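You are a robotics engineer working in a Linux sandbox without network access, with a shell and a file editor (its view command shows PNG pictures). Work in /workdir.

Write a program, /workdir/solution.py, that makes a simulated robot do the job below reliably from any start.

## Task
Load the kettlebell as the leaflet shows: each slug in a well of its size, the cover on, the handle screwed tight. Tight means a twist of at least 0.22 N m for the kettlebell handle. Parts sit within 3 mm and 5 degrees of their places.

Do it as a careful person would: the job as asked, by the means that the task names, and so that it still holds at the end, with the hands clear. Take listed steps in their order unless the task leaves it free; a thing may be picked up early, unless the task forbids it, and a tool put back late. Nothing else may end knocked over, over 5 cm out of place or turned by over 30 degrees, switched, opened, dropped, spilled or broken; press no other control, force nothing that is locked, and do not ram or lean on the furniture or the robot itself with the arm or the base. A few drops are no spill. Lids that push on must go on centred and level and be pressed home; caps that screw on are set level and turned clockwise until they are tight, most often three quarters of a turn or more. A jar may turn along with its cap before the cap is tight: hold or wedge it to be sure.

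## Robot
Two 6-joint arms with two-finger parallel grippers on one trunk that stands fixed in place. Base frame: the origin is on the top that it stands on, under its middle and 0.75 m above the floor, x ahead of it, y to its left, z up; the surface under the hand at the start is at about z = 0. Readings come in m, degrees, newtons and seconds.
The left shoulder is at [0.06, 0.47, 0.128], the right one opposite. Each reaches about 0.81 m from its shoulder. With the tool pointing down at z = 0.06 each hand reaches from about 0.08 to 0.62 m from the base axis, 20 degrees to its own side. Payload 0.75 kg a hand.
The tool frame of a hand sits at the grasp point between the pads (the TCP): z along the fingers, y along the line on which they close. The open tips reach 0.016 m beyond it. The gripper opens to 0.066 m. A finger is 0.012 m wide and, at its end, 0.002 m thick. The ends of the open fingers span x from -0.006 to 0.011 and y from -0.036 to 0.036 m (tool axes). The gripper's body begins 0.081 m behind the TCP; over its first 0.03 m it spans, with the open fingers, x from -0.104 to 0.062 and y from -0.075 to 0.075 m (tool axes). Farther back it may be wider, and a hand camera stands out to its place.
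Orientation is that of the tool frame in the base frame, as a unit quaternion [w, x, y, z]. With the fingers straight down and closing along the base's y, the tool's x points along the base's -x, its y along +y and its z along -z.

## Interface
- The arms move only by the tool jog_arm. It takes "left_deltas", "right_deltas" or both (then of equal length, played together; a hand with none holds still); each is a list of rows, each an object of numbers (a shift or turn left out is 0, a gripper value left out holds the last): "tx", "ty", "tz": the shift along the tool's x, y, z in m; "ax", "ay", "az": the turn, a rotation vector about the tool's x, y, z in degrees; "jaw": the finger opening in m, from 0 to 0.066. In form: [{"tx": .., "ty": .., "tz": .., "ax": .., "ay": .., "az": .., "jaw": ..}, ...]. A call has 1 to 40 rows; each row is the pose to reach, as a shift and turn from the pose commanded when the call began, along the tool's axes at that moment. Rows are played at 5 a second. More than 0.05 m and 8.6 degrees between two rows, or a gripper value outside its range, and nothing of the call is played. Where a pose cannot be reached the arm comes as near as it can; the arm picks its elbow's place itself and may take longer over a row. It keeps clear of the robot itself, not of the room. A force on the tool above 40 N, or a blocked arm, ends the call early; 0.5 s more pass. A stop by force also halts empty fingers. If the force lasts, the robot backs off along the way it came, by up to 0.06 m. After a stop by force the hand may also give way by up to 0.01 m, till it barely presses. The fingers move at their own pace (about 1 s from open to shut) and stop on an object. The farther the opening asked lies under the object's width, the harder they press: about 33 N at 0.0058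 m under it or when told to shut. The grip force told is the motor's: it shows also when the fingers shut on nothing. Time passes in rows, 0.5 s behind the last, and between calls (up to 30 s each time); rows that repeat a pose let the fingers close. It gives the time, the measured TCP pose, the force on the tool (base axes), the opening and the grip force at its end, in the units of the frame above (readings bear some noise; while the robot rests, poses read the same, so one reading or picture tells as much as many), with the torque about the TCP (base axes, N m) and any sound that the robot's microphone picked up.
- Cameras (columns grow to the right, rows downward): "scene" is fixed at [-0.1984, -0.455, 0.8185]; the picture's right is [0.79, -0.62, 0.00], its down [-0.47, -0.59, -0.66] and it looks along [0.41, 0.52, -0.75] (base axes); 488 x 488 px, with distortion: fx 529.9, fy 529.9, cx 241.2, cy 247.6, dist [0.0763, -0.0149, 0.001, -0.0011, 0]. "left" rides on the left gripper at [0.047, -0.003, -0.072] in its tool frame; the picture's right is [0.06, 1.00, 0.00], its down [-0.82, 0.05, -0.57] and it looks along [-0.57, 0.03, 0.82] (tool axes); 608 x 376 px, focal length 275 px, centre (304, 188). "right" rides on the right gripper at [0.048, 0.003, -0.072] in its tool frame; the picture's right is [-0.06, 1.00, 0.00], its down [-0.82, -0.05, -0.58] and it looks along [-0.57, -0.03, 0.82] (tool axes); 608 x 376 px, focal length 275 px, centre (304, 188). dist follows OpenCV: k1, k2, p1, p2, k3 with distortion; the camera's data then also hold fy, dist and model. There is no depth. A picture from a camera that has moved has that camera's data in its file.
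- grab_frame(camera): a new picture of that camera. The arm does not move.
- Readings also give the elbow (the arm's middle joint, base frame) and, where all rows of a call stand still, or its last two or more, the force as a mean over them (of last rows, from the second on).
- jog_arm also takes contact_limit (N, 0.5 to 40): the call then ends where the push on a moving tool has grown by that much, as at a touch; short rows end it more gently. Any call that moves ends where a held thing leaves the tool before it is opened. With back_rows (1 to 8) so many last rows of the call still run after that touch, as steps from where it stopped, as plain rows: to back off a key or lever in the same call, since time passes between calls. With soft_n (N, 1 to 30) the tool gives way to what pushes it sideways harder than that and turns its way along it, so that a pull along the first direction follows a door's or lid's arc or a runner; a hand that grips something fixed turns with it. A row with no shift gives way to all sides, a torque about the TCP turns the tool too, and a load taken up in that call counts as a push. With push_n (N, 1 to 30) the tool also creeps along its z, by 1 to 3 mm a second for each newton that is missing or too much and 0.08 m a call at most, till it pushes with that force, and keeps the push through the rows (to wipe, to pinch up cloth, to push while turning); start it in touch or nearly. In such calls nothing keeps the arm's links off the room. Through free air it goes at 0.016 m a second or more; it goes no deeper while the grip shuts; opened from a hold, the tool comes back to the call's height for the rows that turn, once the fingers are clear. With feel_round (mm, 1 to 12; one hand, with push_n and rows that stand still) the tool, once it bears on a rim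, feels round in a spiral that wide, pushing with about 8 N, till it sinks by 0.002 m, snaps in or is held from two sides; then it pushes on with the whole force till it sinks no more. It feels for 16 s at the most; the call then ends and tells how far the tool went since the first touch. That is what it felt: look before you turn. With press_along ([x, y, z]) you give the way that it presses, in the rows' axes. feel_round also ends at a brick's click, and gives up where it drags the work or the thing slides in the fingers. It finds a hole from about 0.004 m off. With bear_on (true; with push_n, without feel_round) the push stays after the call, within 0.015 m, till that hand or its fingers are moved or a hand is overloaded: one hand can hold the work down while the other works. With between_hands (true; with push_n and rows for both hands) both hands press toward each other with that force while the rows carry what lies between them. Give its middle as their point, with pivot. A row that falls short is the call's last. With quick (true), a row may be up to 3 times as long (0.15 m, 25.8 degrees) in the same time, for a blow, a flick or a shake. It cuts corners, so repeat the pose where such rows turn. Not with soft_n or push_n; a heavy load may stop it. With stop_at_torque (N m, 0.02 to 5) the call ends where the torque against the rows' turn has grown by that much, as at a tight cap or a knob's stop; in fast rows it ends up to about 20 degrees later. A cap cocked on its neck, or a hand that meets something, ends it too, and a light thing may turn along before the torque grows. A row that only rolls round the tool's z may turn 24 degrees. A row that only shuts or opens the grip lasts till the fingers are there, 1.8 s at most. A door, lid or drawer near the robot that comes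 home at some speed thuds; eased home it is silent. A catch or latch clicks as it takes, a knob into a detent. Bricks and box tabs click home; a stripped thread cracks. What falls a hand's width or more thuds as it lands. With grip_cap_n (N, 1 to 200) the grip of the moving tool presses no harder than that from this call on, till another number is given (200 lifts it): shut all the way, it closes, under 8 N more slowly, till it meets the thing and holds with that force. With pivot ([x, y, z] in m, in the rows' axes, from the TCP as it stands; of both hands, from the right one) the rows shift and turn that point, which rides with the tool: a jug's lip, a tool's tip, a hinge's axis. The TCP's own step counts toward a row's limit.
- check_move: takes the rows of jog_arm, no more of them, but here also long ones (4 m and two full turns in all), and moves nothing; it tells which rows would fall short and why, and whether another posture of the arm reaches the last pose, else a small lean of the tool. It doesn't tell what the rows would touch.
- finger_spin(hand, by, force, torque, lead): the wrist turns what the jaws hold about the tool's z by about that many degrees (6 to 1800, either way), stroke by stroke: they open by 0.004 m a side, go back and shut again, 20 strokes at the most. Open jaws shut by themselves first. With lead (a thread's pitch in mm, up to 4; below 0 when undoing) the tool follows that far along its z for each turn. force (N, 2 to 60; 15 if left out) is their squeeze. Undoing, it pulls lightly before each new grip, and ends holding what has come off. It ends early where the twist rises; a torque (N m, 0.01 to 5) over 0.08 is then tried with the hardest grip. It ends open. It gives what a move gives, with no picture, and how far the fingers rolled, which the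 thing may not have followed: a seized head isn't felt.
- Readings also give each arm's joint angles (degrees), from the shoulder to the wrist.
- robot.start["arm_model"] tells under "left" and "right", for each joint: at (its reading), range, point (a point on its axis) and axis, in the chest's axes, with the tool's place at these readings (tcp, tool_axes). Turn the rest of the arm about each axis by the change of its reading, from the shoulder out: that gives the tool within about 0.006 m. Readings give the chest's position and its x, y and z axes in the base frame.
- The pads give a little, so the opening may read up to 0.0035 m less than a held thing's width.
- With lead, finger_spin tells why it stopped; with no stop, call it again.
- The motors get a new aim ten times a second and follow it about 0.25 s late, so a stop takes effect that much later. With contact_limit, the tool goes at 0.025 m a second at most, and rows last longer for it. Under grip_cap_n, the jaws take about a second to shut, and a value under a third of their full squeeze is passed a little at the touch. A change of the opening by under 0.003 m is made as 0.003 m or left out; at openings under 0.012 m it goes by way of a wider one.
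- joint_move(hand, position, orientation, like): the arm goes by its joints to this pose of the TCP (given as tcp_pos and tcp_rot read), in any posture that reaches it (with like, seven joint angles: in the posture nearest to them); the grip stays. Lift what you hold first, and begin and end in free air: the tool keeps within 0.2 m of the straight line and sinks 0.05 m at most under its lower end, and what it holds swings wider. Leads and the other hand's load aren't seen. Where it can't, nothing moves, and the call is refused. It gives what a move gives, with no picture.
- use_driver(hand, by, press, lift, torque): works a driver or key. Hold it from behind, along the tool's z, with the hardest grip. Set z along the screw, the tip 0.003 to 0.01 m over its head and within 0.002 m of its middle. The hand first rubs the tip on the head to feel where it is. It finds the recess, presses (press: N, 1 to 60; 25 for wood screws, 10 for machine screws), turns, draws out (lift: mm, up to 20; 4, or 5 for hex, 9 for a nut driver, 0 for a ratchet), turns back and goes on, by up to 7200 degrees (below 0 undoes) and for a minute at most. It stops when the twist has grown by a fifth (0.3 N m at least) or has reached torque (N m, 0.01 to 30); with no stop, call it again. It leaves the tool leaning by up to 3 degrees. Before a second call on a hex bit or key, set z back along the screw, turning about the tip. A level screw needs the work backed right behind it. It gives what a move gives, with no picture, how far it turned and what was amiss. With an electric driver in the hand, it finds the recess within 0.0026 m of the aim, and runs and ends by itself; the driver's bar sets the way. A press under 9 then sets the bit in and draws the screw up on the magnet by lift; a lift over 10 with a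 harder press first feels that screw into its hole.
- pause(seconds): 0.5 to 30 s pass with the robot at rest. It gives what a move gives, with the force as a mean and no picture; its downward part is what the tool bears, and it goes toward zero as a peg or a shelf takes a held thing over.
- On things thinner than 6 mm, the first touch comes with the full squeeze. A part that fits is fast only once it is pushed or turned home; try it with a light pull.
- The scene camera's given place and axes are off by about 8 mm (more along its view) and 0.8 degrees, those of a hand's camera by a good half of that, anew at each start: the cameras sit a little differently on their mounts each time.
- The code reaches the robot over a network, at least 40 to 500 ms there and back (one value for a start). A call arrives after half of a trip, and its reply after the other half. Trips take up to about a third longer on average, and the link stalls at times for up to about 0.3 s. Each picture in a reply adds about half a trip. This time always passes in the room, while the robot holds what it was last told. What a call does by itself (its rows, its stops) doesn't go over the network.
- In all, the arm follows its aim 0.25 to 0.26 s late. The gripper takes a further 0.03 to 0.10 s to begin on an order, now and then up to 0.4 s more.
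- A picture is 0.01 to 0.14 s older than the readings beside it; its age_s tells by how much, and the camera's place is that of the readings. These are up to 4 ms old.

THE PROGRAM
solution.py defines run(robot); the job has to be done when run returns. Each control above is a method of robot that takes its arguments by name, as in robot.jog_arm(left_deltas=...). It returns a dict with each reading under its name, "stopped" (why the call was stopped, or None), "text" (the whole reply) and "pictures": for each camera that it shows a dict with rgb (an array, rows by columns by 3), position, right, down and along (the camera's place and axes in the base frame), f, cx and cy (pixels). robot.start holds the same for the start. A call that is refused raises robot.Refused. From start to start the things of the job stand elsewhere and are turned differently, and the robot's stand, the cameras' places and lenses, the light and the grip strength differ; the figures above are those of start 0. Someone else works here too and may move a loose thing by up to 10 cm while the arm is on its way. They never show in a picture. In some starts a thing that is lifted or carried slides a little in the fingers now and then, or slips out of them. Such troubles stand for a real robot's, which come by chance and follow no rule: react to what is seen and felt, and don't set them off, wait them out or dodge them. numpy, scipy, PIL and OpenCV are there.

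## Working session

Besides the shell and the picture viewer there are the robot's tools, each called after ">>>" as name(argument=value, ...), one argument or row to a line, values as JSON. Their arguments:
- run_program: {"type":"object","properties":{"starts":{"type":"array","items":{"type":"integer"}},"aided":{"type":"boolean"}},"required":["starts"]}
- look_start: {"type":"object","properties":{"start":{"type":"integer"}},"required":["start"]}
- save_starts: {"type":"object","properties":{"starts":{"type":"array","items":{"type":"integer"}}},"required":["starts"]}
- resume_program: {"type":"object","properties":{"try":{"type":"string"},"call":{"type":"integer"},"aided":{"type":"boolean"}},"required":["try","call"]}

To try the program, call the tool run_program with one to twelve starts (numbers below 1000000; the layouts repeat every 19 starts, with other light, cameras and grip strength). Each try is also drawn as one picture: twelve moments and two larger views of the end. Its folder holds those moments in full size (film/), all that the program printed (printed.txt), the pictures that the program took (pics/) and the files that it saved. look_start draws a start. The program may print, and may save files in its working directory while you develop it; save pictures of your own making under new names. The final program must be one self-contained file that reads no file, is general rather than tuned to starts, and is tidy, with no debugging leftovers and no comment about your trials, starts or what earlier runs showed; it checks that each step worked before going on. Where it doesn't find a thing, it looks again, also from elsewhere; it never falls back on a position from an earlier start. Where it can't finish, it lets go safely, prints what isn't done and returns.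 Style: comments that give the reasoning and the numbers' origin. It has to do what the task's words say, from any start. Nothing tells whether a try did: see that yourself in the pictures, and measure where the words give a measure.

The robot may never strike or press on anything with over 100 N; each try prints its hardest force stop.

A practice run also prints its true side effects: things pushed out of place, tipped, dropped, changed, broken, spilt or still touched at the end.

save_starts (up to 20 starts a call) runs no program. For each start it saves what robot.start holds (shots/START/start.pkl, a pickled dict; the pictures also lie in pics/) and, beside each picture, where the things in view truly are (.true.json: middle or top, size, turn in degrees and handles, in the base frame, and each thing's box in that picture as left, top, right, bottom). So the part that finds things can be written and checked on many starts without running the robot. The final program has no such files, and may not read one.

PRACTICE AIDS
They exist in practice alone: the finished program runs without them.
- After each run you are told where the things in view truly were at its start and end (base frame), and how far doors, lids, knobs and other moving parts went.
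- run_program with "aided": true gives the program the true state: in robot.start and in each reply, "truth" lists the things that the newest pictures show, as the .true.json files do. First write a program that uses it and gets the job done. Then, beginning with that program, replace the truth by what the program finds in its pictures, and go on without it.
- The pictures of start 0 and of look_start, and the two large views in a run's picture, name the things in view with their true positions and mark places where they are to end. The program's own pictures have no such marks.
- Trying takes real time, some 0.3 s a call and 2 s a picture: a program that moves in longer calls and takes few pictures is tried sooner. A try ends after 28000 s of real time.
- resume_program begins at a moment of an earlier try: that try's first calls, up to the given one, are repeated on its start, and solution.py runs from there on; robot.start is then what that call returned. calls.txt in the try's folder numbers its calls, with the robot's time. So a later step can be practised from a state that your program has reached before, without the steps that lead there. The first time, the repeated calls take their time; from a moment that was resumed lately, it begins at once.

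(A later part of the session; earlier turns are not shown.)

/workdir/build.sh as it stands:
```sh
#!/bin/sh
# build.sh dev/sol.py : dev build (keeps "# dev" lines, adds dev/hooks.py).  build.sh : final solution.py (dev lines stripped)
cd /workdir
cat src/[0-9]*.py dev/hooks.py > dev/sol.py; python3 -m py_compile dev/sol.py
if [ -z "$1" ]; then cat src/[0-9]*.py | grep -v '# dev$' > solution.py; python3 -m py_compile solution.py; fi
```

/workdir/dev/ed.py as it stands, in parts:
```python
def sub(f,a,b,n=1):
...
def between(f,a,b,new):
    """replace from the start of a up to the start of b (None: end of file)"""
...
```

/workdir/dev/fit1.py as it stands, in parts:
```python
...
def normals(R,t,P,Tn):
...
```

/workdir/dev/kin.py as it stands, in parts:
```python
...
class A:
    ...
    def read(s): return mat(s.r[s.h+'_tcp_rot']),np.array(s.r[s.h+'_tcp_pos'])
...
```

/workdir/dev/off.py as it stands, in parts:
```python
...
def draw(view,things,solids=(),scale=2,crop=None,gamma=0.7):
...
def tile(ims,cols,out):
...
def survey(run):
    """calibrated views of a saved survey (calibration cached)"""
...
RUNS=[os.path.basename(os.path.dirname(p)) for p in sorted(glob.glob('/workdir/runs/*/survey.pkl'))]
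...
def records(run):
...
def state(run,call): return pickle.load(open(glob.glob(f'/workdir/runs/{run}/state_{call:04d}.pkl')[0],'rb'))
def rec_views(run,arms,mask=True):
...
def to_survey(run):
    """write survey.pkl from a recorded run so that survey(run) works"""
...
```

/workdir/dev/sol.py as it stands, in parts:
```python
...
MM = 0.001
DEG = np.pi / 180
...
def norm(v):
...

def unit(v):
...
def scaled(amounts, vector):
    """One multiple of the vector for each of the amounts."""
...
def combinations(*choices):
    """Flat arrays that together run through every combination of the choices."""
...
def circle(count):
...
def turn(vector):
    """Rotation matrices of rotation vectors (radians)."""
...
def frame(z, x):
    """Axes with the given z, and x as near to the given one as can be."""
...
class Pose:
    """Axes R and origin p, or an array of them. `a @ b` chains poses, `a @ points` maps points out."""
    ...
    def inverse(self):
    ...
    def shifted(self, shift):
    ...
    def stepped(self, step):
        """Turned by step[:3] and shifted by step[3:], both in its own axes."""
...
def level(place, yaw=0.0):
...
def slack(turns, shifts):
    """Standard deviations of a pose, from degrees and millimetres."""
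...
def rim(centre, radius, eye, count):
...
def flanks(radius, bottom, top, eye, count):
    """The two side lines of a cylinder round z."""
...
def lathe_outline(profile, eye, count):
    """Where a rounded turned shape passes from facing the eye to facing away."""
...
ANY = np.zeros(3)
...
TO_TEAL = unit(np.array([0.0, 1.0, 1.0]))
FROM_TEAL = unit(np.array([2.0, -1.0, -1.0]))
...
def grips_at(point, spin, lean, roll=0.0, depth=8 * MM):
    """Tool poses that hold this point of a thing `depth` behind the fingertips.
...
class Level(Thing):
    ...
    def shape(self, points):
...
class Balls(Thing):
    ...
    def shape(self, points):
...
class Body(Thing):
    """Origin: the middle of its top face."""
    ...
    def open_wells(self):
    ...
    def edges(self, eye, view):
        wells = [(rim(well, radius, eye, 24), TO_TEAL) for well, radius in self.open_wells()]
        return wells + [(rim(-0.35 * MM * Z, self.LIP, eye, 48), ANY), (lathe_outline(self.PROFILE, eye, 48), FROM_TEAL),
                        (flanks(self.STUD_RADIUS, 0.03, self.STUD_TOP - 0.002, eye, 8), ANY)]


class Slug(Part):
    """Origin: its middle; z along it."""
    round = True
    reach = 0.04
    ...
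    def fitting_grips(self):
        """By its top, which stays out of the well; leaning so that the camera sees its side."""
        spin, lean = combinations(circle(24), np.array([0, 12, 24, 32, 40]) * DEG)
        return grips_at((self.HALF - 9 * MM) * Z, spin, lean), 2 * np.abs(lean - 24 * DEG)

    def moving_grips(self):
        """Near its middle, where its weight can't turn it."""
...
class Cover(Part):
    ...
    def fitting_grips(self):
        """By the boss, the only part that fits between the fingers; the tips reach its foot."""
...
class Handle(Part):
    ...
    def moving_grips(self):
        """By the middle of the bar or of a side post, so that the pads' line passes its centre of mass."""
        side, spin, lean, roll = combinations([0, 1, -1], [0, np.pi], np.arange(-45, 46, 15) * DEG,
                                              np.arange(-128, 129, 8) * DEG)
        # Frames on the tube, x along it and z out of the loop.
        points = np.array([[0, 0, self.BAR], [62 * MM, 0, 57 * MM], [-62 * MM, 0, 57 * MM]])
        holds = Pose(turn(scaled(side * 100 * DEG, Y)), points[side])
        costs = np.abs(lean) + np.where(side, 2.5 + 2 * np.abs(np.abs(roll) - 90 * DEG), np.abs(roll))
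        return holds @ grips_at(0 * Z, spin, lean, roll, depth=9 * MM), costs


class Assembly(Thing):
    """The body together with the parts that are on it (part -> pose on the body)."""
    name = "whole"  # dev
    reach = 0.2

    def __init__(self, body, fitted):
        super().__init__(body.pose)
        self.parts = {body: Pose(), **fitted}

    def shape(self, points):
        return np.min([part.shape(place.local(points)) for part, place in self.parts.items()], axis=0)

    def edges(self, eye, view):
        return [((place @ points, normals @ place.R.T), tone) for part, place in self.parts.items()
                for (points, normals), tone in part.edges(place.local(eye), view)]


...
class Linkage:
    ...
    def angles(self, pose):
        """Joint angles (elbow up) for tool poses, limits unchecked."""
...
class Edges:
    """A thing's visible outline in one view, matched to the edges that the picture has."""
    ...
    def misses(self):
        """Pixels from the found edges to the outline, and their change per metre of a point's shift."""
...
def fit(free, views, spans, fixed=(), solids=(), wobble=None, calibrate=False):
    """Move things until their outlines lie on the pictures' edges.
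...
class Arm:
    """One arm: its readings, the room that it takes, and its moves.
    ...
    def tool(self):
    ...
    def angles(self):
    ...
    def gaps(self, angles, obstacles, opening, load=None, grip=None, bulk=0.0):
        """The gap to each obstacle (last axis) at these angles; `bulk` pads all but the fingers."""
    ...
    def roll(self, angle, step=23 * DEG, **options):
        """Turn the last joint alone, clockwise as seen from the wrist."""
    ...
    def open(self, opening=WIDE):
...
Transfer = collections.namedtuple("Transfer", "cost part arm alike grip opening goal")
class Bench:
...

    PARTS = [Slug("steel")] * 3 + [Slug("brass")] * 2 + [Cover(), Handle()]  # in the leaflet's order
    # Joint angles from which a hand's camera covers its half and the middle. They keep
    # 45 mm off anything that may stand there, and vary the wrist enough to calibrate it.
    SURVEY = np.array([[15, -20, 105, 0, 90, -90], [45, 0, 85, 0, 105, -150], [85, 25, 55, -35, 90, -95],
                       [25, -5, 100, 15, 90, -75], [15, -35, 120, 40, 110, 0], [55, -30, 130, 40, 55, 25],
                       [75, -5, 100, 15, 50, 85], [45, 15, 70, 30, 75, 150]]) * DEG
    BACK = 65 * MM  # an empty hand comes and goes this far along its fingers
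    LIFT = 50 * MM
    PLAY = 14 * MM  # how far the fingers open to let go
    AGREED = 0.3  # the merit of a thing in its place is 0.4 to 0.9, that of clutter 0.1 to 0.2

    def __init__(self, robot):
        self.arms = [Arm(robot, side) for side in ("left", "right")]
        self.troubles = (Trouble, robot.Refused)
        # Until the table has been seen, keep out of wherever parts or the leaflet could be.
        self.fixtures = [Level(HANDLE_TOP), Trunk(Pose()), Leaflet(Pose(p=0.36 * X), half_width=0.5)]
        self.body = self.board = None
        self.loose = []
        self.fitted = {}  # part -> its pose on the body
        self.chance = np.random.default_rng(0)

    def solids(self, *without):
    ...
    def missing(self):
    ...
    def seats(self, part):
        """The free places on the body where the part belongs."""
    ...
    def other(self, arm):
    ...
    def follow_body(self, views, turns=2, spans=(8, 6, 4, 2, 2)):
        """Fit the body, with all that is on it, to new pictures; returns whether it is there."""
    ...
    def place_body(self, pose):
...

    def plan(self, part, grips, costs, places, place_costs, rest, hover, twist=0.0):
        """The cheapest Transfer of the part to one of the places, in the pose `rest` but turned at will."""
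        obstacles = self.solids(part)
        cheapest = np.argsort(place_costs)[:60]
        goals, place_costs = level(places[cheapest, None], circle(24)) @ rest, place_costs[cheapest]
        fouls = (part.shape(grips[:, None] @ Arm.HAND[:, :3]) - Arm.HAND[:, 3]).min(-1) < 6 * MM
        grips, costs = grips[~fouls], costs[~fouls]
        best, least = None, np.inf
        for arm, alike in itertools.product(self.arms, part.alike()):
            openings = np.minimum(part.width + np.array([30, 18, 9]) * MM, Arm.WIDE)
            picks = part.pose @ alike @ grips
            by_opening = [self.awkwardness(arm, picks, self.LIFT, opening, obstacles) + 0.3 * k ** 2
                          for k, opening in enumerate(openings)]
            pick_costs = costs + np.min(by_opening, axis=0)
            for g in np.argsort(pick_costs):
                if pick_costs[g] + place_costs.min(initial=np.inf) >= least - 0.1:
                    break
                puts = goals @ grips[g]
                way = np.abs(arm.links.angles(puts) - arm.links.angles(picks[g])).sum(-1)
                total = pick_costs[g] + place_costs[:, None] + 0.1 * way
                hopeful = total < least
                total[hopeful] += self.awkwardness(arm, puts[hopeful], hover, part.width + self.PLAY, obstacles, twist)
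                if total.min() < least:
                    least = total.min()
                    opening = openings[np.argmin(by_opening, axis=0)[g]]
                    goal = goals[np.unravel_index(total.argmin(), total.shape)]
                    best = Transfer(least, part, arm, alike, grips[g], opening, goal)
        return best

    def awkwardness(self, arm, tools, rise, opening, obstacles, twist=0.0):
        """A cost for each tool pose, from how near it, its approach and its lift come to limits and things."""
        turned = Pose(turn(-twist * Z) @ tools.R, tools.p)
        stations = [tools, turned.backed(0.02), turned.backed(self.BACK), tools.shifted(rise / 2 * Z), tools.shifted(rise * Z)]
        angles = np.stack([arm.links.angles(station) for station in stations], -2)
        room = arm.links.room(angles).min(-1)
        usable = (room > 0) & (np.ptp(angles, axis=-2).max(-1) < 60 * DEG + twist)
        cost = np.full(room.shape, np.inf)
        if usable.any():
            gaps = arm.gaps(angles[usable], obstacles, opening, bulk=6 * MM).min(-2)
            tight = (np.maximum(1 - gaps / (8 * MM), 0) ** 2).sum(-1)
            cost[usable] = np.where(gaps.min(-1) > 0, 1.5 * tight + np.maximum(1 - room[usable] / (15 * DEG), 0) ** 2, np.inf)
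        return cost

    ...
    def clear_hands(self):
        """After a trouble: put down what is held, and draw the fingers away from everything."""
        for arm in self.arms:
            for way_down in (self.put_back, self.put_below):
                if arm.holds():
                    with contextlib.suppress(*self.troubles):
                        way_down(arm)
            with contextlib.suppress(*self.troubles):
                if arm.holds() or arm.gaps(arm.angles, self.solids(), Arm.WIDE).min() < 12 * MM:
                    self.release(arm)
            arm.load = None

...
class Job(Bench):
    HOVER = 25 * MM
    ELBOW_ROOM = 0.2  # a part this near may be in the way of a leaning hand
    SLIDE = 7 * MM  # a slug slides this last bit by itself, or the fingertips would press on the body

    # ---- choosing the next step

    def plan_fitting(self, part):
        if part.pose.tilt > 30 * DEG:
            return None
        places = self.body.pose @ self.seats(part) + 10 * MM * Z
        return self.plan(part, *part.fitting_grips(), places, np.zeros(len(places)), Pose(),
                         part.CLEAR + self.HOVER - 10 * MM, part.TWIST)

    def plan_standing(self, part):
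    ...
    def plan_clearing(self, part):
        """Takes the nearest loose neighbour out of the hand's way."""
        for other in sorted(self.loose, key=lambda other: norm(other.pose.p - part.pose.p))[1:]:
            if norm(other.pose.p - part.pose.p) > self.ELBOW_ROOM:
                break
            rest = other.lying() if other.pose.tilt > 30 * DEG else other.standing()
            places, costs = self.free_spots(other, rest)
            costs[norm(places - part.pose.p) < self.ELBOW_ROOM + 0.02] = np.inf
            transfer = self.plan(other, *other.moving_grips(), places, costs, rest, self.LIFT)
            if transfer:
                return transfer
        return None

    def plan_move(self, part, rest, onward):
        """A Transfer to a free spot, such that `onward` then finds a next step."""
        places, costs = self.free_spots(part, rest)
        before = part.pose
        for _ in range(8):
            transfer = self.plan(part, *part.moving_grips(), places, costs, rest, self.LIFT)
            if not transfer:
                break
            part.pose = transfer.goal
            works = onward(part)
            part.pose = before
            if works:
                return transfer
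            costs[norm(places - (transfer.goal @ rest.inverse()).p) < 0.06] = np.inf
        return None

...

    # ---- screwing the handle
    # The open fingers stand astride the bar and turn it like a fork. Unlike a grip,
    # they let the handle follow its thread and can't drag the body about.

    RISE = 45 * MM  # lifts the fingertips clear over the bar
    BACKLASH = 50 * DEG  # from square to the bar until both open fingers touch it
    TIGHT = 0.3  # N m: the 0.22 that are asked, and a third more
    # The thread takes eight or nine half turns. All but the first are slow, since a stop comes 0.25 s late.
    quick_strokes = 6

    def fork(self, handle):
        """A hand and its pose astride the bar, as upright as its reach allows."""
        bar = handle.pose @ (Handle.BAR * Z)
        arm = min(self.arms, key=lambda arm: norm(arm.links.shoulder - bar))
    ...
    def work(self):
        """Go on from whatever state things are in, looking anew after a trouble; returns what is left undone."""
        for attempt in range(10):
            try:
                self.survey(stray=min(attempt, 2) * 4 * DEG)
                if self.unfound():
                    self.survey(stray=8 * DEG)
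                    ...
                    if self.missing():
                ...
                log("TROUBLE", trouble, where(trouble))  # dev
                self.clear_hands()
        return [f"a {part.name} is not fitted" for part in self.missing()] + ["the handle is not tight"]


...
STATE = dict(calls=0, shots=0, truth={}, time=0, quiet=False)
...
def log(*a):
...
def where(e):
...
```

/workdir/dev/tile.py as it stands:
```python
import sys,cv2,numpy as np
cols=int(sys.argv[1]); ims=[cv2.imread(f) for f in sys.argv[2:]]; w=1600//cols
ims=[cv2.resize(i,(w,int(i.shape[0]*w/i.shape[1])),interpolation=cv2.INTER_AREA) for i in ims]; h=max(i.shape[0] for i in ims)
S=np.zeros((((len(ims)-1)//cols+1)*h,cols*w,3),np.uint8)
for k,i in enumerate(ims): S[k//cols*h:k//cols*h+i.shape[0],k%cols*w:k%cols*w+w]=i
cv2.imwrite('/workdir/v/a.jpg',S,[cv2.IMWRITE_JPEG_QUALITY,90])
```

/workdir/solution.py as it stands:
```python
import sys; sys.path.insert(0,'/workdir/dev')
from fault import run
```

View /workdir/v/a.jpg

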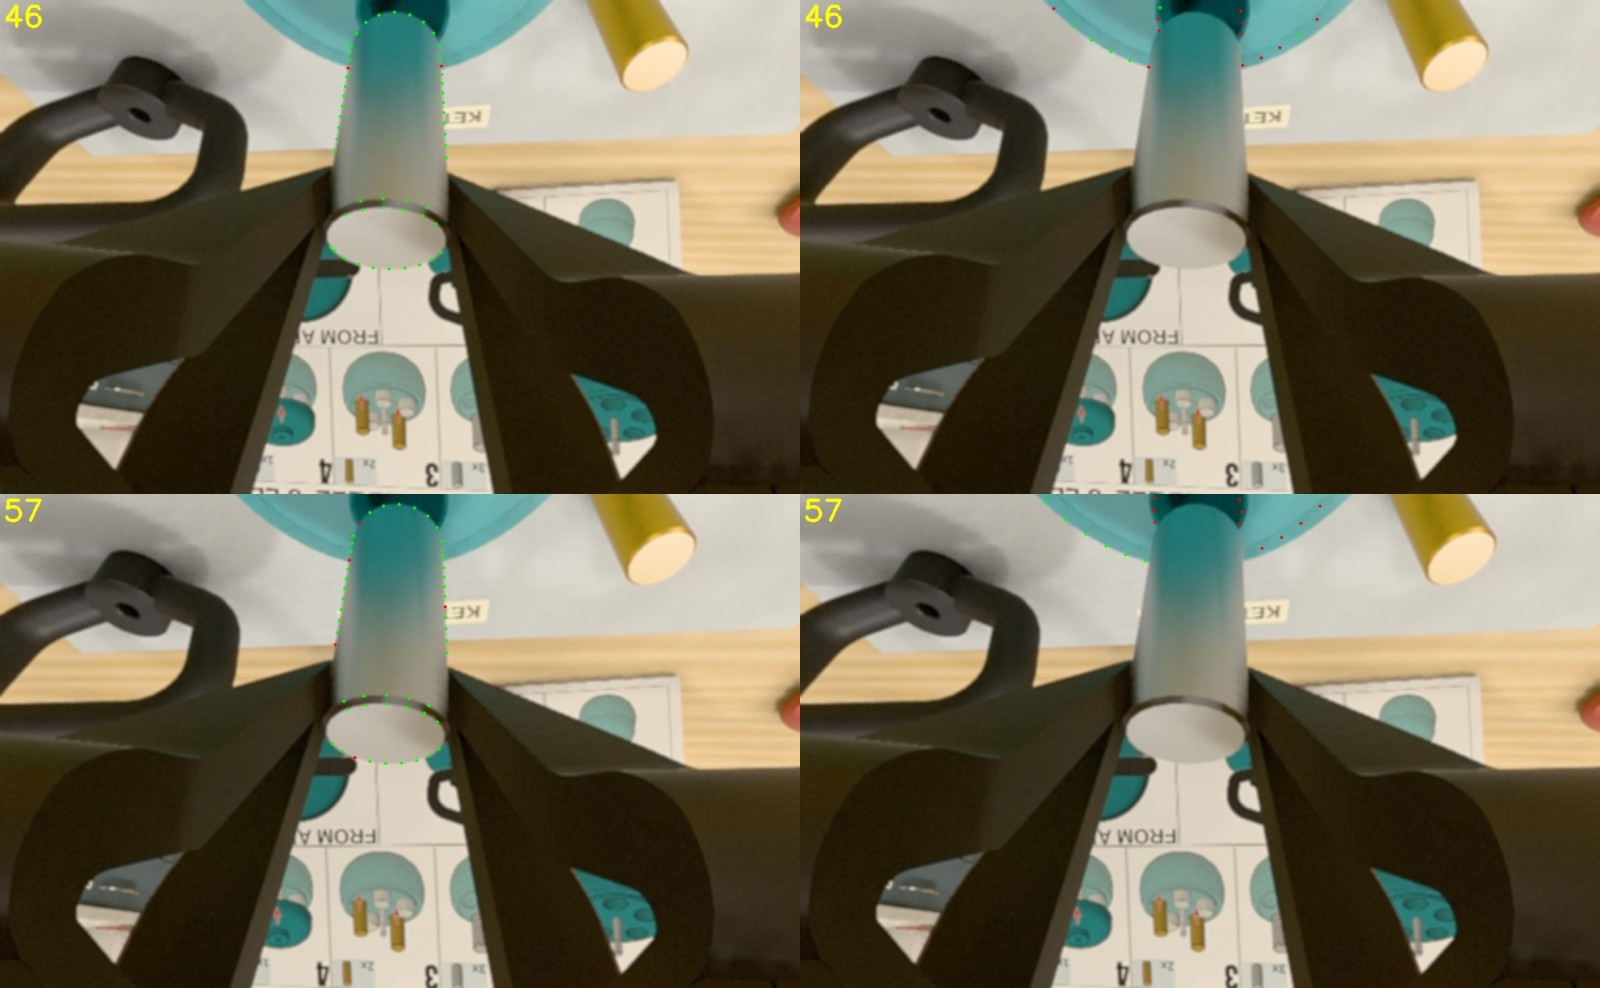

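```bash
cd /workdir && awk '$1>=251 && $1<=305' runs/018_start48/log.txt | cut -c1-260 | head -40; python3 dev/tile.py 2 runs/018_start48/d025*_* runs/018_start48/d029*_*; ls runs/018_start48/d025*_* runs/018_start48/d029*_*
```

```text
251 on body cover 0.57 0.59 [-0.10 -0.011 -5.95] 0.80 moved [-0.10 -0.011 -0.95] 0.80
251 sits True [-0.10 -0.011 -0.95] 0.80
251    truth [[body [186.0 0.000 75.0] -95.0 0] [cover [185.0 0.000 103.0] 148.0 0]]
251 PICK handle [361.7 -208.9 34.6] tilt 95.6 cost 3.88 right lean 0.40 96.0 open 53.1 to [233.2 -205.8 12.0] 0.000
254 refit handle 0.73 [361.5 -209.3 34.8] 94.9 moved [-0.20 -0.45 0.22] 0.76
255    creep [-1.07 1.06 -62.3] 1.50 [0.20 0.60 0.80] 0.000
256    creep [-0.13 0.80 -15.8] 0.39 [0.70 1.40 2.60] 0.25
257    creep [-0.14 -0.80 -3.42] 0.26 [0.70 1.30 2.50] -0.29
258    creep [0.88 0.57 0.21] 0.49 [1.00 1.00 2.10] -1.37
259 shut 31.6 33.3 [0.88 0.14 0.048 0.91 -9.46 1.11]
259 TROUBLE the fingers missed the handle advance>move>pick
296 found body 0.38 0.74
296 seated? handle 0.12
296 SURVEY [0.19 -0.001 0.086] [[han [0.37 -0.20 0.025] 90 0.70]]
296 PICK handle [371.1 -195.9 24.6] tilt 90.5 cost 3.50 right lean 2.48 88.0 open 53.1 to [233.2 -205.8 12.0] 0.000
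298 refit handle 0.64 [371.1 -196.0 25.2] 89.9 moved [0.075 -0.088 0.61] 0.68
299    creep [2.80 -1.54 -62.4] 1.20 [2.80 4.10 -1.80] 0.000
300    creep [1.82 -1.39 -17.8] 0.49 [0.70 2.20 2.50] 2.24
301    creep [0.19 0.72 -3.36] 0.53 [-0.90 -0.70 2.40] 1.14
302    creep [-0.49 -0.82 -0.32] 0.26 [1.40 0.80 2.80] 0.61
303 shut 23.2 32.7 [0.22 -0.19 -0.44 -1.11 -0.64 0.91]
304 lifted 23.2 [-0.40 0.60 -8.00]
305 look left az 75.0 el 20.0 0.24 0.050 [51.9 47.3 55.1 58.3 86.9 -24.4]
runs/018_start48/d0251_co0.jpg
runs/018_start48/d0251_co1.jpg
runs/018_start48/d0254_ha0.jpg
runs/018_start48/d0298_ha0.jpg
```

View /workdir/v/a.jpg

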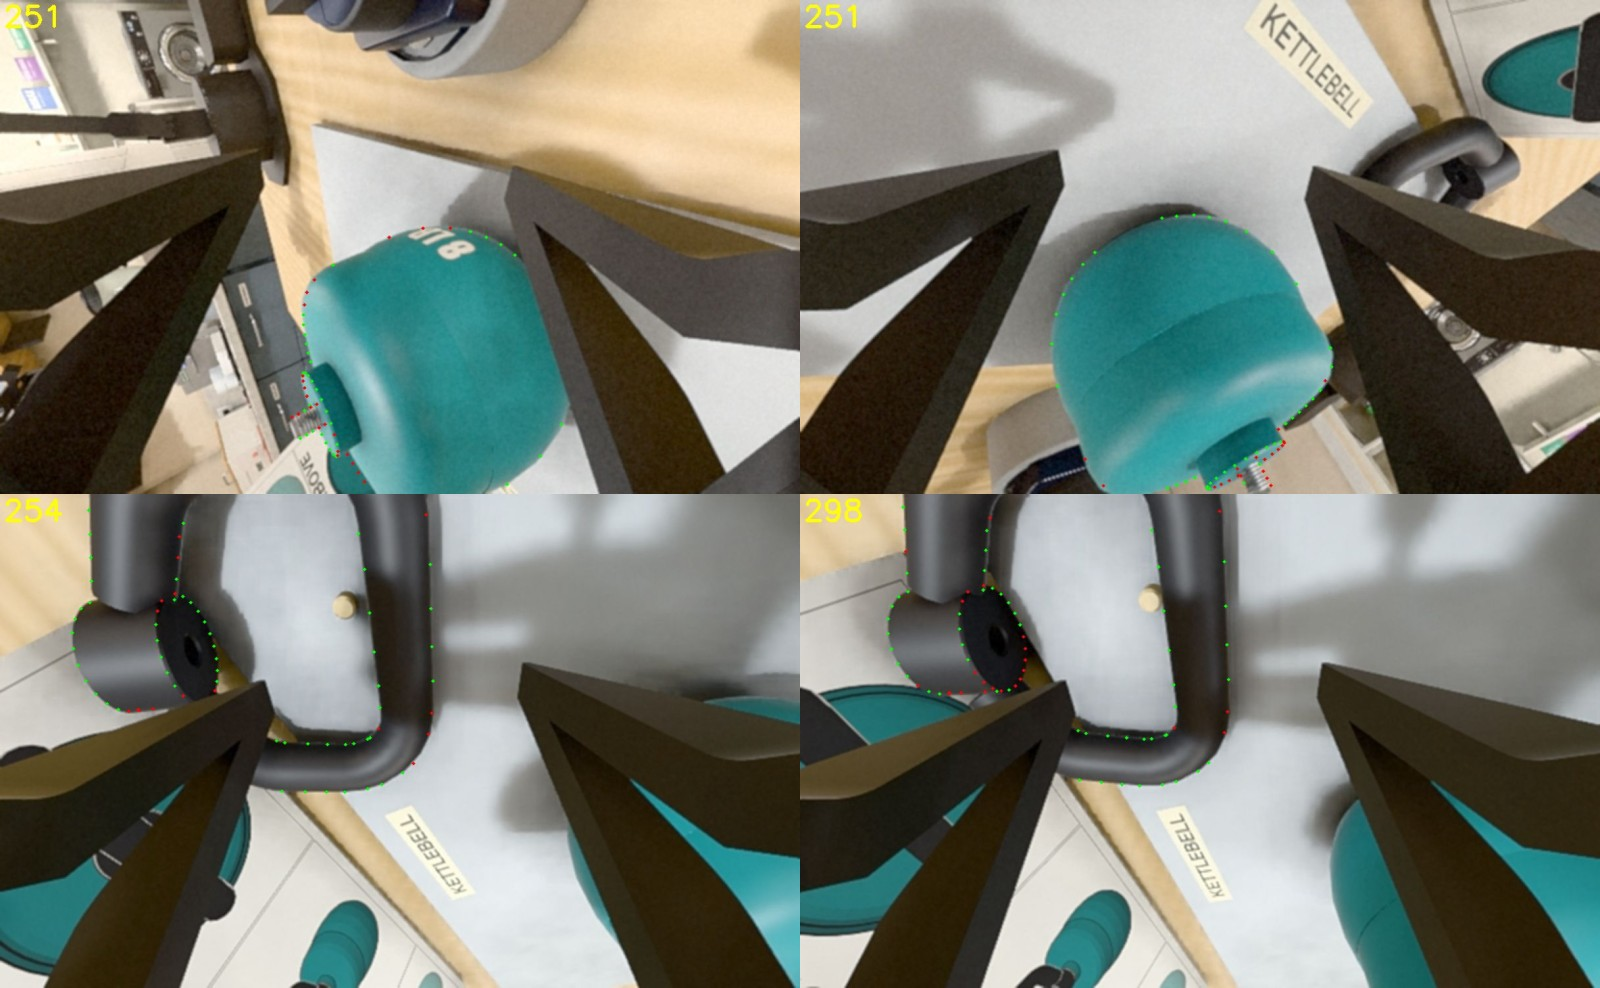

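```bash
cd /workdir && cp -r src /tmp/src_018 && cat dev/ed.py dev/par.sh dev/collect.py dev/dry.py && cat > dev/t1.py <<'E'
from off import *
class Sh(Body):
    def edges(s,eye,view):
        p,n=rim(s.SHOULDER*Z,s.PROFILE[-1,0],eye,96); far=((eye-p)*(unit(p*[1,1,0])+0.24*Z)).sum(1)<0
        return [((p[far],n[far]),FROM_TEAL)]
rows=[]
for run in RUNS[::3]:
    arms,views,T,body,board=survey(run)
    for v in views:
        fit({}, [v], (3,2,2), fixed=[body], wobble=slack(0.3,1))
        s=Sh(body.pose); e=Edges(s,v,[],3)
        if len(e.local)<5: continue
        m,pull=e.misses(); ok=e.strength>6
        d=v.camera.p-s.pose@e.local; el=np.arcsin(unit(d)[:,2])/DEG
        rows+=list(zip(el[ok],(-m/norm(pull))[ok]/MM,norm(d)[ok],e.normals[ok,2]))
r=np.array(rows)
for lo in np.arange(-0.1,1,0.15):
    k=(r[:,3]>=lo)&(r[:,3]<lo+.15)&(r[:,2]<0.32)
    if k.sum(): print(round(lo,2),k.sum(),np.percentile(r[k,1],[10,25,50,75,90]))
E
OMP_NUM_THREADS=1 python3 dev/t1.py
```

```text
def sub(f,a,b,n=1):
    import glob; f=glob.glob(f'/workdir/src/{f}*')[0] if isinstance(f,int) else f
    s=open(f).read(); assert s.count(a)==n,(f,a,s.count(a)); open(f,'w').write(s.replace(a,b))
def between(f,a,b,new):
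    """replace from the start of a up to the start of b (None: end of file)"""
    import glob; f=glob.glob(f'/workdir/src/{f}*')[0]
    s=open(f).read(); assert s.count(a)==1,(f,a,s.count(a)); i=s.index(a); j=len(s) if b is None else s.index(b,i+1); open(f,'w').write(s[:i]+new+s[j:])
#!/bin/bash
# par.sh script.py : runs it on all saved surveys, on two cores
cd /workdir; ./build.sh dev/sol.py; cd dev; export OMP_NUM_THREADS=1
R=($(ls -d ../runs/${2:-*}/survey.pkl | cut -d/ -f3)); n=$(( (${#R[@]}+1)/2 ))
python3 $1 ${R[@]:0:$n} > /tmp/a.txt 2>&1 & python3 $1 ${R[@]:$n} > /tmp/b.txt 2>&1; wait; cat /tmp/a.txt /tmp/b.txt
from off import *
import sol,resource
info=[]
sol.log=lambda *a: info.append(' '.join(sol._fmt(x) for x in a[-2:] if not isinstance(x,str))) if a[0] in('found body','seated?') or a[:2]==('   cands','handle') else 0
for r in sys.argv[1:]:
    arms,views,T,body,board=survey(r); greys(arms,views,board); t0=time.time(); G=gauge(T,body); p0=body.pose
    J=Job(FakeRobot); J.body,J.board=body,board; info.clear(); J.find(views,os.environ.get('TH')=='1'); found=J.loose
    err=[min(norm(G@np.array(t['centre'])-f.pose.p) for t in T if f.name in t['name']) for f in found if isinstance(f,Slug)]
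    pickle.dump((found,J.fixtures[3],J.fixtures[4:]),open(f'/workdir/runs/{r}/found.pkl','wb'))
    print(r[9:],len(found),*[round(100*t.merit) for t in found],round(max(err)*1000,1),'|',*info,round(p0.step_to(body.pose)[2]/DEG),round(time.time()-t0),round(resource.getrusage(0).ru_maxrss/1e6,1),flush=True)
"""kinematic dry run of the planning on saved surveys / true layouts"""
from off import *
import sol,traceback
def play(self,readings,jaw=None,**o):
    Q=np.vstack([self.q,readings]); s=self.links.forward(Q[:-1]).step_to(self.links.forward(Q[1:])); STATE['calls']+=1; STATE['time']+=0.2*len(readings)+0.7
    if norm(s[:,:2]).max()>6.5*DEG or norm(s[:,3:]).max()>0.036: print('   big row',norm(s[:,:3]).max()/DEG,norm(s[:,3:]).max())
    if self.links.room(readings).min()<-8*DEG: print('   beyond limit',readings[self.links.room(readings).argmin()]/DEG,traceback.extract_stack()[-4].name)
    self.q=readings[-1]; self.reply=dict(self.reply,stopped=None)
    if jaw is not None: self.opening=min(max(jaw,self.want),0.066)
    if self.load: self.load.pose=self.tool@self.grip
Arm.play=play
class FV:
    def __init__(s,a): s.arm=a; s.camera=a.tool@a.mount
Arm.picture=lambda a:FV(a)
Job.sits=Bench.search_grip=Bench.refit=Bench.refit_on_body=Bench.follow_body=lambda *a,**k:True
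pick=Bench.pick
def p2(s,t): t.arm.want=t.part.width; s.trace.append(f"{t.part.name[:2]}{t.arm.side[0].upper()}{180-(t.part.pose@t.alike@t.grip).tilt/DEG:.0f}>{180-(t.goal@t.grip).tilt/DEG:.0f}{chr(95)*int(t.goal.tilt>1)}:{t.cost:.1f}"); pick(s,t)
Bench.pick=p2
def job_of(r):
    arms,views,T,body,board=survey(r); found,lf,cl=pickle.load(open(f'/workdir/runs/{r}/found.pkl','rb'))
    J=Job(FakeRobot); J.body,J.board,J.loose=body,board,found; J.fixtures=[Level(0),Trunk(Pose()),board,lf,*cl]; J.trace=[]
    for a in J.arms: a.q=Arm.PARKED.copy()
    return J
if __name__=='__main__':
  for r in sys.argv[1:]:
    J=job_of(r); t0=time.time(); STATE['calls']=STATE['time']=0
    try:
        while J.missing(): J.advance()
        J.park()
    except Trouble as e: J.trace.append('TROUBLE '+str(e)+' '+'>'.join(f.name for f in traceback.extract_tb(e.__traceback__)[2:]))
    print(r[4:],*J.trace,STATE['calls'],round(STATE['time']),round(time.time()-t0),flush=True)
0.2 685 [-0.38 -0.15  0.04  0.2   0.36]
0.35 562 [-0.48 -0.23 -0.01  0.18  0.35]
0.5 366 [-0.45 -0.31 -0.1   0.18  0.39]
0.65 58 [-0.46 -0.35 -0.21  0.03  0.41]
```

```bash
cd /workdir && cat > dev/t1.py <<'E'
from off import *
import re
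rows=[]
for d in sorted(glob.glob('/workdir/runs/01[3478]_*')):
    run=d.split('/')[-1]
    if not os.path.exists(d+'/log.txt') or '62' in run: continue
    L=open(d+'/log.txt').read().split('\n'); 
    try: R={c:r for c,n,k,r in records(run)}
    except Exception as e: continue
    n=lambda s:[float(x) for x in re.findall(r'-?\d+\.?\d*',s)]
    side=None
    for l in L:
        w=l.split()
        if len(w)<3: continue
        if w[1]=='PICK': side='left' if ' left ' in l else 'right'; slug='slug' in l
        if w[1]=='grip' and slug: sp=np.array(n(l)[2:5])
        if w[1]=='body' and slug: c=int(w[0]); m=n(l)[1:5]
        if w[1]=='in' and slug:
            r=R[c]; Rm=Rotation.from_quat(np.roll(r[side+'_tcp_rot'],-1)).as_matrix(); b=[t for t in r['truth'] if 'body' in t['name']]
            if not b: continue
            out=unit(sp[:2]/1000-b[0]['centre'][:2]); cam=unit(Rm[:2,0])
            rows.append([out@cam,np.degrees(np.arccos(-Rm[2,2])),m[0],abs(m[1]),norm(np.array(m[2:])),n(l)[3]>-4])
r=np.array(rows); np.save('/tmp/ins.npy',r)
for lo in np.arange(-1,1,0.25):
    k=(r[:,0]>=lo)&(r[:,0]<lo+.25)
    if k.sum(): print(lo,k.sum(),'merit min/med',r[k,2].min(),np.median(r[k,2]),'moved',np.percentile(r[k,4],[50,100]),'miss',r[k,5].sum(), 'lean',np.unique(np.round(r[k,1]/4)*4))
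E
OMP_NUM_THREADS=1 python3 dev/t1.py
```

```text
Traceback (most recent call last):
  File "/workdir/dev/t1.py", line 21, in <module>
    out=unit(sp[:2]/1000-b[0]['centre'][:2]); cam=unit(Rm[:2,0])
             ^^
NameError: name 'sp' is not defined. Did you mean: 'np'?
```

```bash
cd /workdir && sed -i 's/01\[3478\]/01[478]/' dev/t1.py && OMP_NUM_THREADS=1 python3 dev/t1.py
```

```text
-1.0 42 merit min/med 0.48 0.675 moved [0.5  2.84] miss 7.0 lean [ 8. 12. 20. 24. 28.]
0.25 3 merit min/med 0.7 0.75 moved [0.29 0.56] miss 0.0 lean [28. 32.]
0.5 12 merit min/med 0.5 0.785 moved [0.59 2.17] miss 2.0 lean [20. 24.]
0.75 45 merit min/med 0.62 0.78 moved [0.83 2.54] miss 3.0 lean [ 8. 12. 16. 20. 24. 28. 32.]
```

```bash
cd /workdir && python3 - <<'E'
import numpy as np
np.set_printoptions(precision=2,suppress=True)
r=np.load('/tmp/ins.npy')
for inner in (1,0):
  for lo,hi in ((0,16),(16,40)):
    k=((r[:,0]<0)==inner)&(r[:,1]>=lo)&(r[:,1]<hi)
    print(inner,lo,k.sum(),r[k,5].sum(),np.percentile(r[k,2],[0,50]),np.percentile(r[k,4],[50,90]))
E
cd dev && python3 - <<'E'
from ed import *
sub(20,'''        wells = [(rim(well, radius, eye, 24), TO_TEAL) for well, radius in self.open_wells()]
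        return wells + [(rim(-0.35 * MM * Z, self.LIP, eye, 48), ANY), (lathe_outline(self.PROFILE, eye, 48), FROM_TEAL),
                        (flanks(self.STUD_RADIUS, 0.03, self.STUD_TOP - 0.002, eye, 8), ANY)]
''','''        wells = [(rim(well, radius, eye, 24), TO_TEAL) for well, radius in self.open_wells()]
        # The shoulder's rim stands out only on the far side, against what is behind it.
        points, normals = rim(self.SHOULDER * Z, self.PROFILE[-1, 0], eye, 48)
        far = ((eye - points) * (points + 15 * MM * Z)).sum(1) < 0
        return wells + [(rim(-0.35 * MM * Z, self.LIP, eye, 48), ANY), ((points[far], normals[far]), FROM_TEAL),
                        (lathe_outline(self.PROFILE, eye, 48), FROM_TEAL),
                        (flanks(self.STUD_RADIUS, 0.03, self.STUD_TOP - 0.002, eye, 8), ANY)]
''')
E
cd .. && ./build.sh x && cat > dev/t2.py <<'E'
from off import *
import sol
run='018_start62'
J=state(run,34); V=rec_views(run,J.arms); p0=J.body.pose; STATE['quiet']='print'
arm=J.arms[0]; part=[p for p in J.loose if norm(p.pose.p-[.4488,.033,.045])<.01][0]
ims=[]
for c,pp in ((46,[330.4,-16.4,138.4]),(57,[334.4,-16.3,133.5]),(68,[332.3,-16.2,140.1])):
    J.place_body(p0); part.pose=Pose(p=np.array(pp)*MM); J.follow_body([V[c]]); print('  well',(J.body.pose@Body.WELLS[1]-p0@Body.WELLS[1])/MM)
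    ims.append(draw(V[c],[J.body],[part])[:200,200:1000])
tile(ims,2,'/workdir/v/a.jpg')
v=V[46]; J.place_body(Pose())
for inner in (1,-1):
  for lean in (0,6,12,18,24,32,40):
    s=Slug('steel',Pose(p=Body.WELLS[1]+(34+18)*MM*Z)); g=grips_at(25*MM*Z,np.array([inner*90*DEG]),np.array([lean*DEG]))[0]
    v.tool=s.pose@g; v.camera=v.tool@arm.mount; print(inner,lean,(v.camera.p/MM).round(),len(Edges(J.body,v,[s],2).local))
E
OMP_NUM_THREADS=1 python3 dev/t2.py
```

```text
1 0 11 4.0 [0.64 0.74] [0.55 1.72]
1 16 31 3.0 [0.48 0.65] [0.48 1.14]
0 0 11 3.0 [0.72 0.81] [0.69 1.58]
0 16 49 2.0 [0.5  0.78] [0.75 1.61]
body 0.66 -1.60 [-0.36 0.19] [[0.24 -0.31 0.076 -1.85 -0.67 -0.32]]
  well [-0.51 -0.85  0.  ]
body 0.68 -1.88 [-0.17 0.26] [[0.21 -0.17 0.033 -2.20 -0.77 -0.79]]
  well [-0.35 -0.97  0.  ]
body 0.67 -2.39 [-0.26 0.32] [[0.16 -0.22 0.032 -1.99 -0.73 -0.47]]
  well [-0.5  -1.25  0.  ]
1 0 [  0.  -4. 154.] 95
1 6 [  0. -12. 149.] 78
1 12 [  0. -19. 143.] 64
1 18 [  0. -26. 137.] 48
1 24 [  0. -32. 130.] 30
1 32 [  0. -39. 120.] 16
1 40 [  0. -44. 109.] 4
-1 0 [ -0.  80. 154.] 116
-1 6 [ -0.  88. 149.] 116
-1 12 [ -0.  95. 143.] 112
-1 18 [ -0. 102. 137.] 110
-1 24 [ -0. 108. 130.] 115
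-1 32 [ -0. 115. 120.] 120
-1 40 [ -0. 120. 109.] 110
```

View /workdir/v/a.jpg

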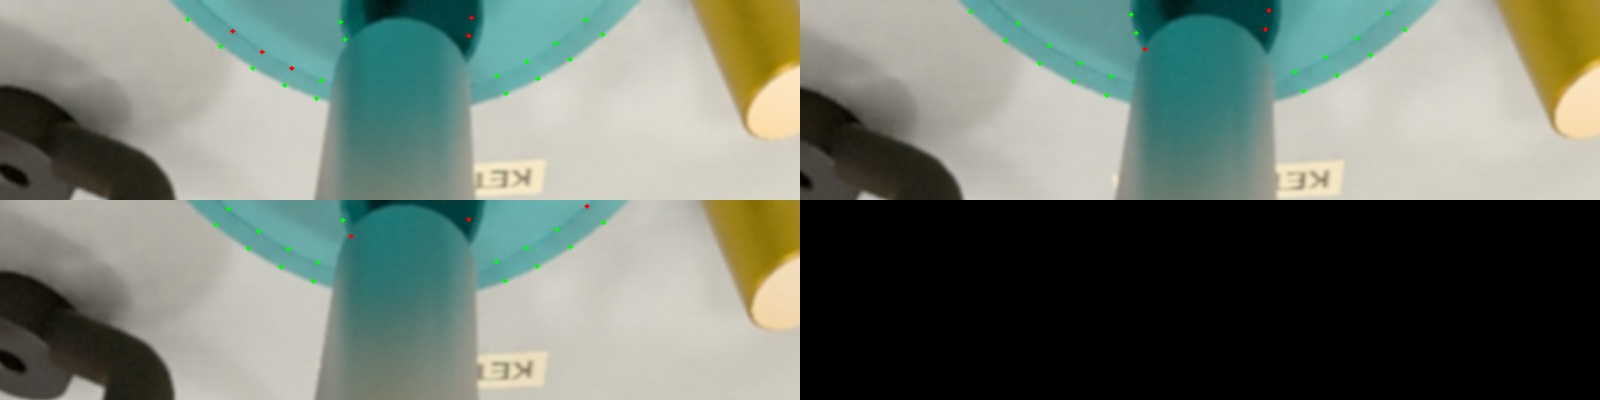

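```bash
cd /workdir && cat > dev/t1.py <<'E'
from off import *
import re
rows=[]
for d in sorted(glob.glob('/workdir/runs/01[78]_*')):
    run=d.split('/')[-1]
    if not os.path.exists(d+'/log.txt') or '62' in run: continue
    L=open(d+'/log.txt').read().split('\n'); 
    n=lambda s:[float(x) for x in re.findall(r'-?\d+\.?\d*',s)]
    for l in L:
        w=l.split()
        if len(w)<3: continue
        if w[1]=='PICK': slug='slug' in l; lean=n(l.split('lean')[1])[1]
        if w[1]=='body' and slug: m=n(l)[1:]
        if w[1]=='in' and slug:
            g=grips_at(25*MM*Z,np.array([0.]),np.array([lean*DEG]))[0]; wob=np.array(m[4:10])*U
            pt=-52*MM*Z; disp=(g.stepped(wob)@(g.inverse()@pt)-pt)@frame(Z,g.R[:,0])/MM
            v=n(l); rows.append([*disp,*v[-2:],v[3],m[0],lean,int(run[-2:])])
r=np.array(rows); ok=r[:,5]<-4
print(r[~ok]); r=r[ok]; print(len(r))
for k in (0,1): print('xy'[k],'disp',r[:,k].mean(),r[:,k].std(),'foot',r[:,3+k].mean(),r[:,3+k].std(),'sum',(r[:,k]+r[:,3+k]).mean(),(r[:,k]+r[:,3+k]).std(),np.corrcoef(r[:,k],r[:,3+k])[0,1])
print('z',r[:,2].mean(),r[:,2].std())
E
OMP_NUM_THREADS=1 python3 dev/t1.py
```

```text
[[-0.56  0.65  1.01 -1.23  0.07 -2.11  0.85 24.   59.  ]
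 [-1.27  0.48  0.31  0.03  0.37 -1.98  0.73 24.   59.  ]
 [-1.7   0.61  0.75 -1.62 -0.37 -1.48  0.55 24.   59.  ]
 [-1.43  0.74  0.62 -1.54 -0.23 -1.76  0.55 24.   59.  ]
 [-0.34 -0.47  1.09 -1.93 -0.46 -2.46  0.58 24.   61.  ]]
60
x disp -0.7611010387469334 0.5581440270894632 foot -0.018500000000000006 0.7960225604005622 sum -0.7796010387469331 0.9368770540940449 -0.07589329286017849
y disp 0.17633657566285926 0.5984458262823391 foot -0.03935000000000001 0.6189564288650158 sum 0.13698657566285927 0.5684619518603913 -0.564365624732703
z 0.0558394153836963 0.8996465798916017
```

```bash
cd /workdir/dev && python3 - <<'E'
from ed import *
sub(20,"np.array([0, 12, 24, 32, 40]) * DEG","np.array([0, 12, 18, 24, 32, 40]) * DEG")
between(20,'''        """By the middle of the bar or of a side post''','''class Assembly''','''        """Near the middle of the bar or of a side post, so that the pads' line passes its centre of mass."""
        # Holds on the tube: x, z, the tube's slope there, and a cost. Those beside the bar's middle avoid the peg.
        holds = np.array([[0, 108, 0, 0], [15, 108, 0, 0.8], [-15, 108, 0, 0.8], [62, 57, 100, 2.5], [-62, 57, -100, 2.5]])
        hold, spin, lean, roll = combinations(range(len(holds)), [0, np.pi], np.arange(-45, 46, 15) * DEG,
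                                              np.arange(-128, 129, 8) * DEG)
        x, z, slope, costs = holds[hold].T
        costs += np.abs(lean) + np.where(slope, 2 * np.abs(np.abs(roll) - 90 * DEG), np.abs(roll))
        tube = Pose(turn(scaled(slope * DEG, Y)), np.c_[x, 0 * x, z] * MM)
        return tube @ grips_at(0 * Z, spin, lean, roll, depth=9 * MM), costs


''')
between(70,'''    def plan(self, part, grips''','''    def awkwardness''','''    def plan(self, part, places, place_costs, rest, fitting=False):
        """The cheapest Transfer of the part to one of the places, in the pose `rest` but turned at will."""
        obstacles = self.solids(part)
        rise, twist = (part.CLEAR + self.HOVER - self.SHORT, part.TWIST) if fitting else (self.LIFT, 0.0)
        grips, costs = part.fitting_grips() if fitting else part.moving_grips()
        fouls = (part.shape(grips[:, None] @ Arm.HAND[:, :3]) - Arm.HAND[:, 3]).min(-1) < 6 * MM
        grips, costs = grips[~fouls], self.varied(costs[~fouls])
        cheapest = np.argsort(place_costs)[:60]
        goals, place_costs = level(places[cheapest, None], circle(24)) @ rest, self.varied(place_costs[cheapest])
        openings = np.minimum(part.width + np.array([9, 18, 30]) * MM, Arm.WIDE)
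        best, least = None, np.inf
        for arm, alike in itertools.product(self.arms, part.alike()):
            picks = part.pose @ alike @ grips
            # A wide opening is safer, but the fingers must also get through the narrower ones.
            by_opening = [self.awkwardness(arm, picks, self.LIFT, opening, obstacles) for opening in openings]
            by_opening = np.maximum.accumulate(by_opening) + [[1.2], [0.3], [0]]
            pick_costs = costs + by_opening.min(0)
            for g in np.argsort(pick_costs):
                if pick_costs[g] + place_costs.min(initial=np.inf) >= least - 0.1:
                    break
                puts = goals @ grips[g]
                way = np.abs(arm.links.angles(puts) - arm.links.angles(picks[g])).sum(-1)
                total = pick_costs[g] + place_costs[:, None] + 0.1 * way
                if fitting:
                    total += self.blindness(arm, puts.shifted(rise * Z))
                hopeful = total < least
                total[hopeful] += self.awkwardness(arm, puts[hopeful], rise, part.width + self.PLAY, obstacles, twist)
                if total.min() < least:
                    least = total.min()
                    goal = goals[np.unravel_index(total.argmin(), total.shape)]
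                    best = Transfer(least, part, arm, alike, grips[g], openings[by_opening[:, g].argmin()], goal)
        return best

    def varied(self, costs):
        """Where a step has gone wrong more than once, chance gets a say, so that it is tried another way."""
        return costs + self.chance.uniform(0, 1.5, len(costs)) * (self.setbacks[len(self.fitted)] > 1)

    def blindness(self, arm, tools):
        """A cost for how far the body's middle lies beyond the top of the hand's picture, 34 degrees up."""
        sight = (tools @ arm.mount).inverse() @ self.body.pose.p
        return (np.maximum(np.arctan2(-sight[..., 1], sight[..., 2]) - 34 * DEG, 0) / (13 * DEG)) ** 2

''')
sub(70,'''    LIFT = 50 * MM
''','''    LIFT = 50 * MM  # a part is raised this far off the table before it travels
    HOVER = 25 * MM  # and arrives this far above where it could touch the body
    SHORT = 10 * MM  # room for the hand is checked with the part this far above its seat
''')
sub(70,'''        self.chance = np.random.default_rng(0)
''','''        self.setbacks = collections.Counter()  # number of fitted parts -> troubles at that stage
        self.chance = np.random.default_rng(0)
''')
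sub(70,'''if arm.holds() or arm.gaps(arm.angles, self.solids(), Arm.WIDE).min() < 12 * MM:''','''if arm.opening < Arm.WIDE - 3 * MM or arm.gaps(arm.angles, self.solids(), Arm.WIDE).min() < 12 * MM:''')
sub(80,'''    HOVER = 25 * MM
''','')
sub(80,'''        places = self.body.pose @ self.seats(part) + 10 * MM * Z
        return self.plan(part, *part.fitting_grips(), places, np.zeros(len(places)), Pose(),
                         part.CLEAR + self.HOVER - 10 * MM, part.TWIST)
''','''        places = self.body.pose @ self.seats(part) + self.SHORT * Z
        return self.plan(part, places, np.zeros(len(places)), Pose(), fitting=True)
''')
sub(80,"self.plan(other, *other.moving_grips(), places, costs, rest, self.LIFT)","self.plan(other, places, costs, rest)")
sub(80,"self.plan(part, *part.moving_grips(), places, costs, rest, self.LIFT)","self.plan(part, places, costs, rest)")
sub(80,'''        for attempt in range(10):
            try:
                self.survey(stray=min(attempt, 2) * 4 * DEG)
''','''        while self.setbacks[len(self.fitted)] < 7:
            try:
                self.survey(stray=min(sum(self.setbacks.values()), 2) * 4 * DEG)
''')
sub(80,'''                self.clear_hands()
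''','''                self.setbacks[len(self.fitted)] += 1
                self.clear_hands()
''')
sub(80,'''    # The thread takes eight or nine half turns. All but the first are slow, since a stop comes 0.25 s late.''','''    # The thread takes eight or nine half turns. Only the first six are quick, since a stop comes 0.25 s late.''')
E
cd .. && ./build.sh x && cat > dev/t2.py <<'E'
from off import *
for r in glob.glob('/workdir/runs/018_*'): to_survey(r.split('/')[-1])
for run,c in (('018_start48',251),('018_start62',34)):
    J=state(run,c); J.setbacks=collections.Counter()
    for p in J.loose:
      if p.name==J.missing()[0].name:
        t0=time.time(); t=J.plan_fitting(p) or J.plan_standing(p)
        if t: print(run,t.cost,t.grip.p/MM,t.opening,180-(t.goal@t.grip).tilt/DEG,180-(p.pose@t.alike@t.grip).tilt/DEG,t.goal.p/MM,J.blindness(t.arm,(t.goal@t.grip).shifted(.0645*Z)),time.time()-t0)
E
OMP_NUM_THREADS=1 python3 dev/t2.py; rm runs/*/calib.pkl; (dev/par.sh collect.py > /tmp/collect.txt; dev/par.sh dry.py > /tmp/dry.txt) & 
sleep 500; cat /tmp/a.txt /tmp/b.txt
```

```text
018_start48 4.070049061111226 [63.08  5.06 62.12] 0.0531 60.8462043875148 35.54994320596151 [ 233.22 -205.76   12.  ] 0.0 4.7036051750183105
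018_start62 0.09192134816247405 [-1.43  0.   33.12] 0.057999999999999996 24.0 23.927020338766653 [258.64 -29.61  80.  ] 0.0 0.07531237602233887
018_start62 0.24171603114287488 [-1.01 -1.01 33.12] 0.057999999999999996 24.0 23.75657515791258 [264.35  14.7   80.  ] 0.0 0.14942026138305664
20 7 92 75 77 62 74 73 66 3.2 | 0.58 0.89 0.29 109944 0 32 0.5
23 7 97 72 84 62 79 75 63 2.8 | 0.57 0.90 0.29 89208 0 37 0.5
24 7 82 74 85 76 72 68 53 3.3 | 0.58 0.87 0.28 74520 0 29 0.5
26 7 88 70 85 72 72 71 70 2.4 | 0.52 0.88 0.26 119664 0 34 0.5
30 7 89 60 70 64 79 77 77 2.9 | 0.52 0.86 0.30 212112 0 36 0.5
31 7 90 66 77 76 77 74 62 2.6 | 0.50 0.92 0.23 114048 0 34 0.5
32 7 92 78 80 68 83 79 69 2.4 | 0.56 0.89 0.23 91800 0 34 0.5
33 7 88 75 75 69 81 79 74 1.7 | 0.53 0.90 0.29 147960 0 40 0.5
34 7 89 72 72 66 83 81 78 2.4 | 0.55 0.90 0.30 84672 0 32 0.5
37 7 86 72 77 76 74 73 71 1.1 | 0.55 0.88 0.31 118368 0 38 0.5
43 7 94 77 83 72 74 67 50 2.1 | 0.56 0.87 0.28 108216 0 31 0.5
49 7 89 63 75 64 82 79 76 2.0 | 0.55 0.89 0.27 179280 0 37 0.5
50 7 75 55 72 70 72 69 61 4.3 | 0.46 0.89 0.19 122688 0 30 0.5
52 7 90 77 73 69 80 77 76 2.0 | 0.56 0.91 0.31 117072 0 38 0.5
46 7 85 67 76 67 84 72 69 2.8 | 0.47 0.88 0.27 134136 0 35 0.5
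46 7 85 68 76 68 83 72 70 2.8 | 0.46 0.87 0.23 133920 0 36 0.5
51 7 79 71 76 65 75 75 62 3.5 | 0.57 0.87 0.25 89856 0 35 0.5
53 7 91 75 73 70 85 80 78 2.2 | 0.55 0.91 0.33 88128 0 37 0.5
54 7 93 72 85 82 84 83 76 1.4 | 0.60 0.91 0.26 95472 0 30 0.5
55 7 87 77 84 77 81 80 69 2.3 | 0.58 0.91 0.31 56808 0 37 0.5
```

```bash
cd /workdir && grep -H "PICK handle" runs/01[2-8]*/log.txt | awk '{ if ($8>30) print substr($1,6,11), $8, $10, $11, $13, $14, $16}' | column -c 200; sleep 420; cat /tmp/collect.txt | awk '{print $1,$2,$3,$4,$5,$6,$7,$8,$9,$10}' | column -c 200
```

```text
bash: column: command not found
bash: column: command not found
```

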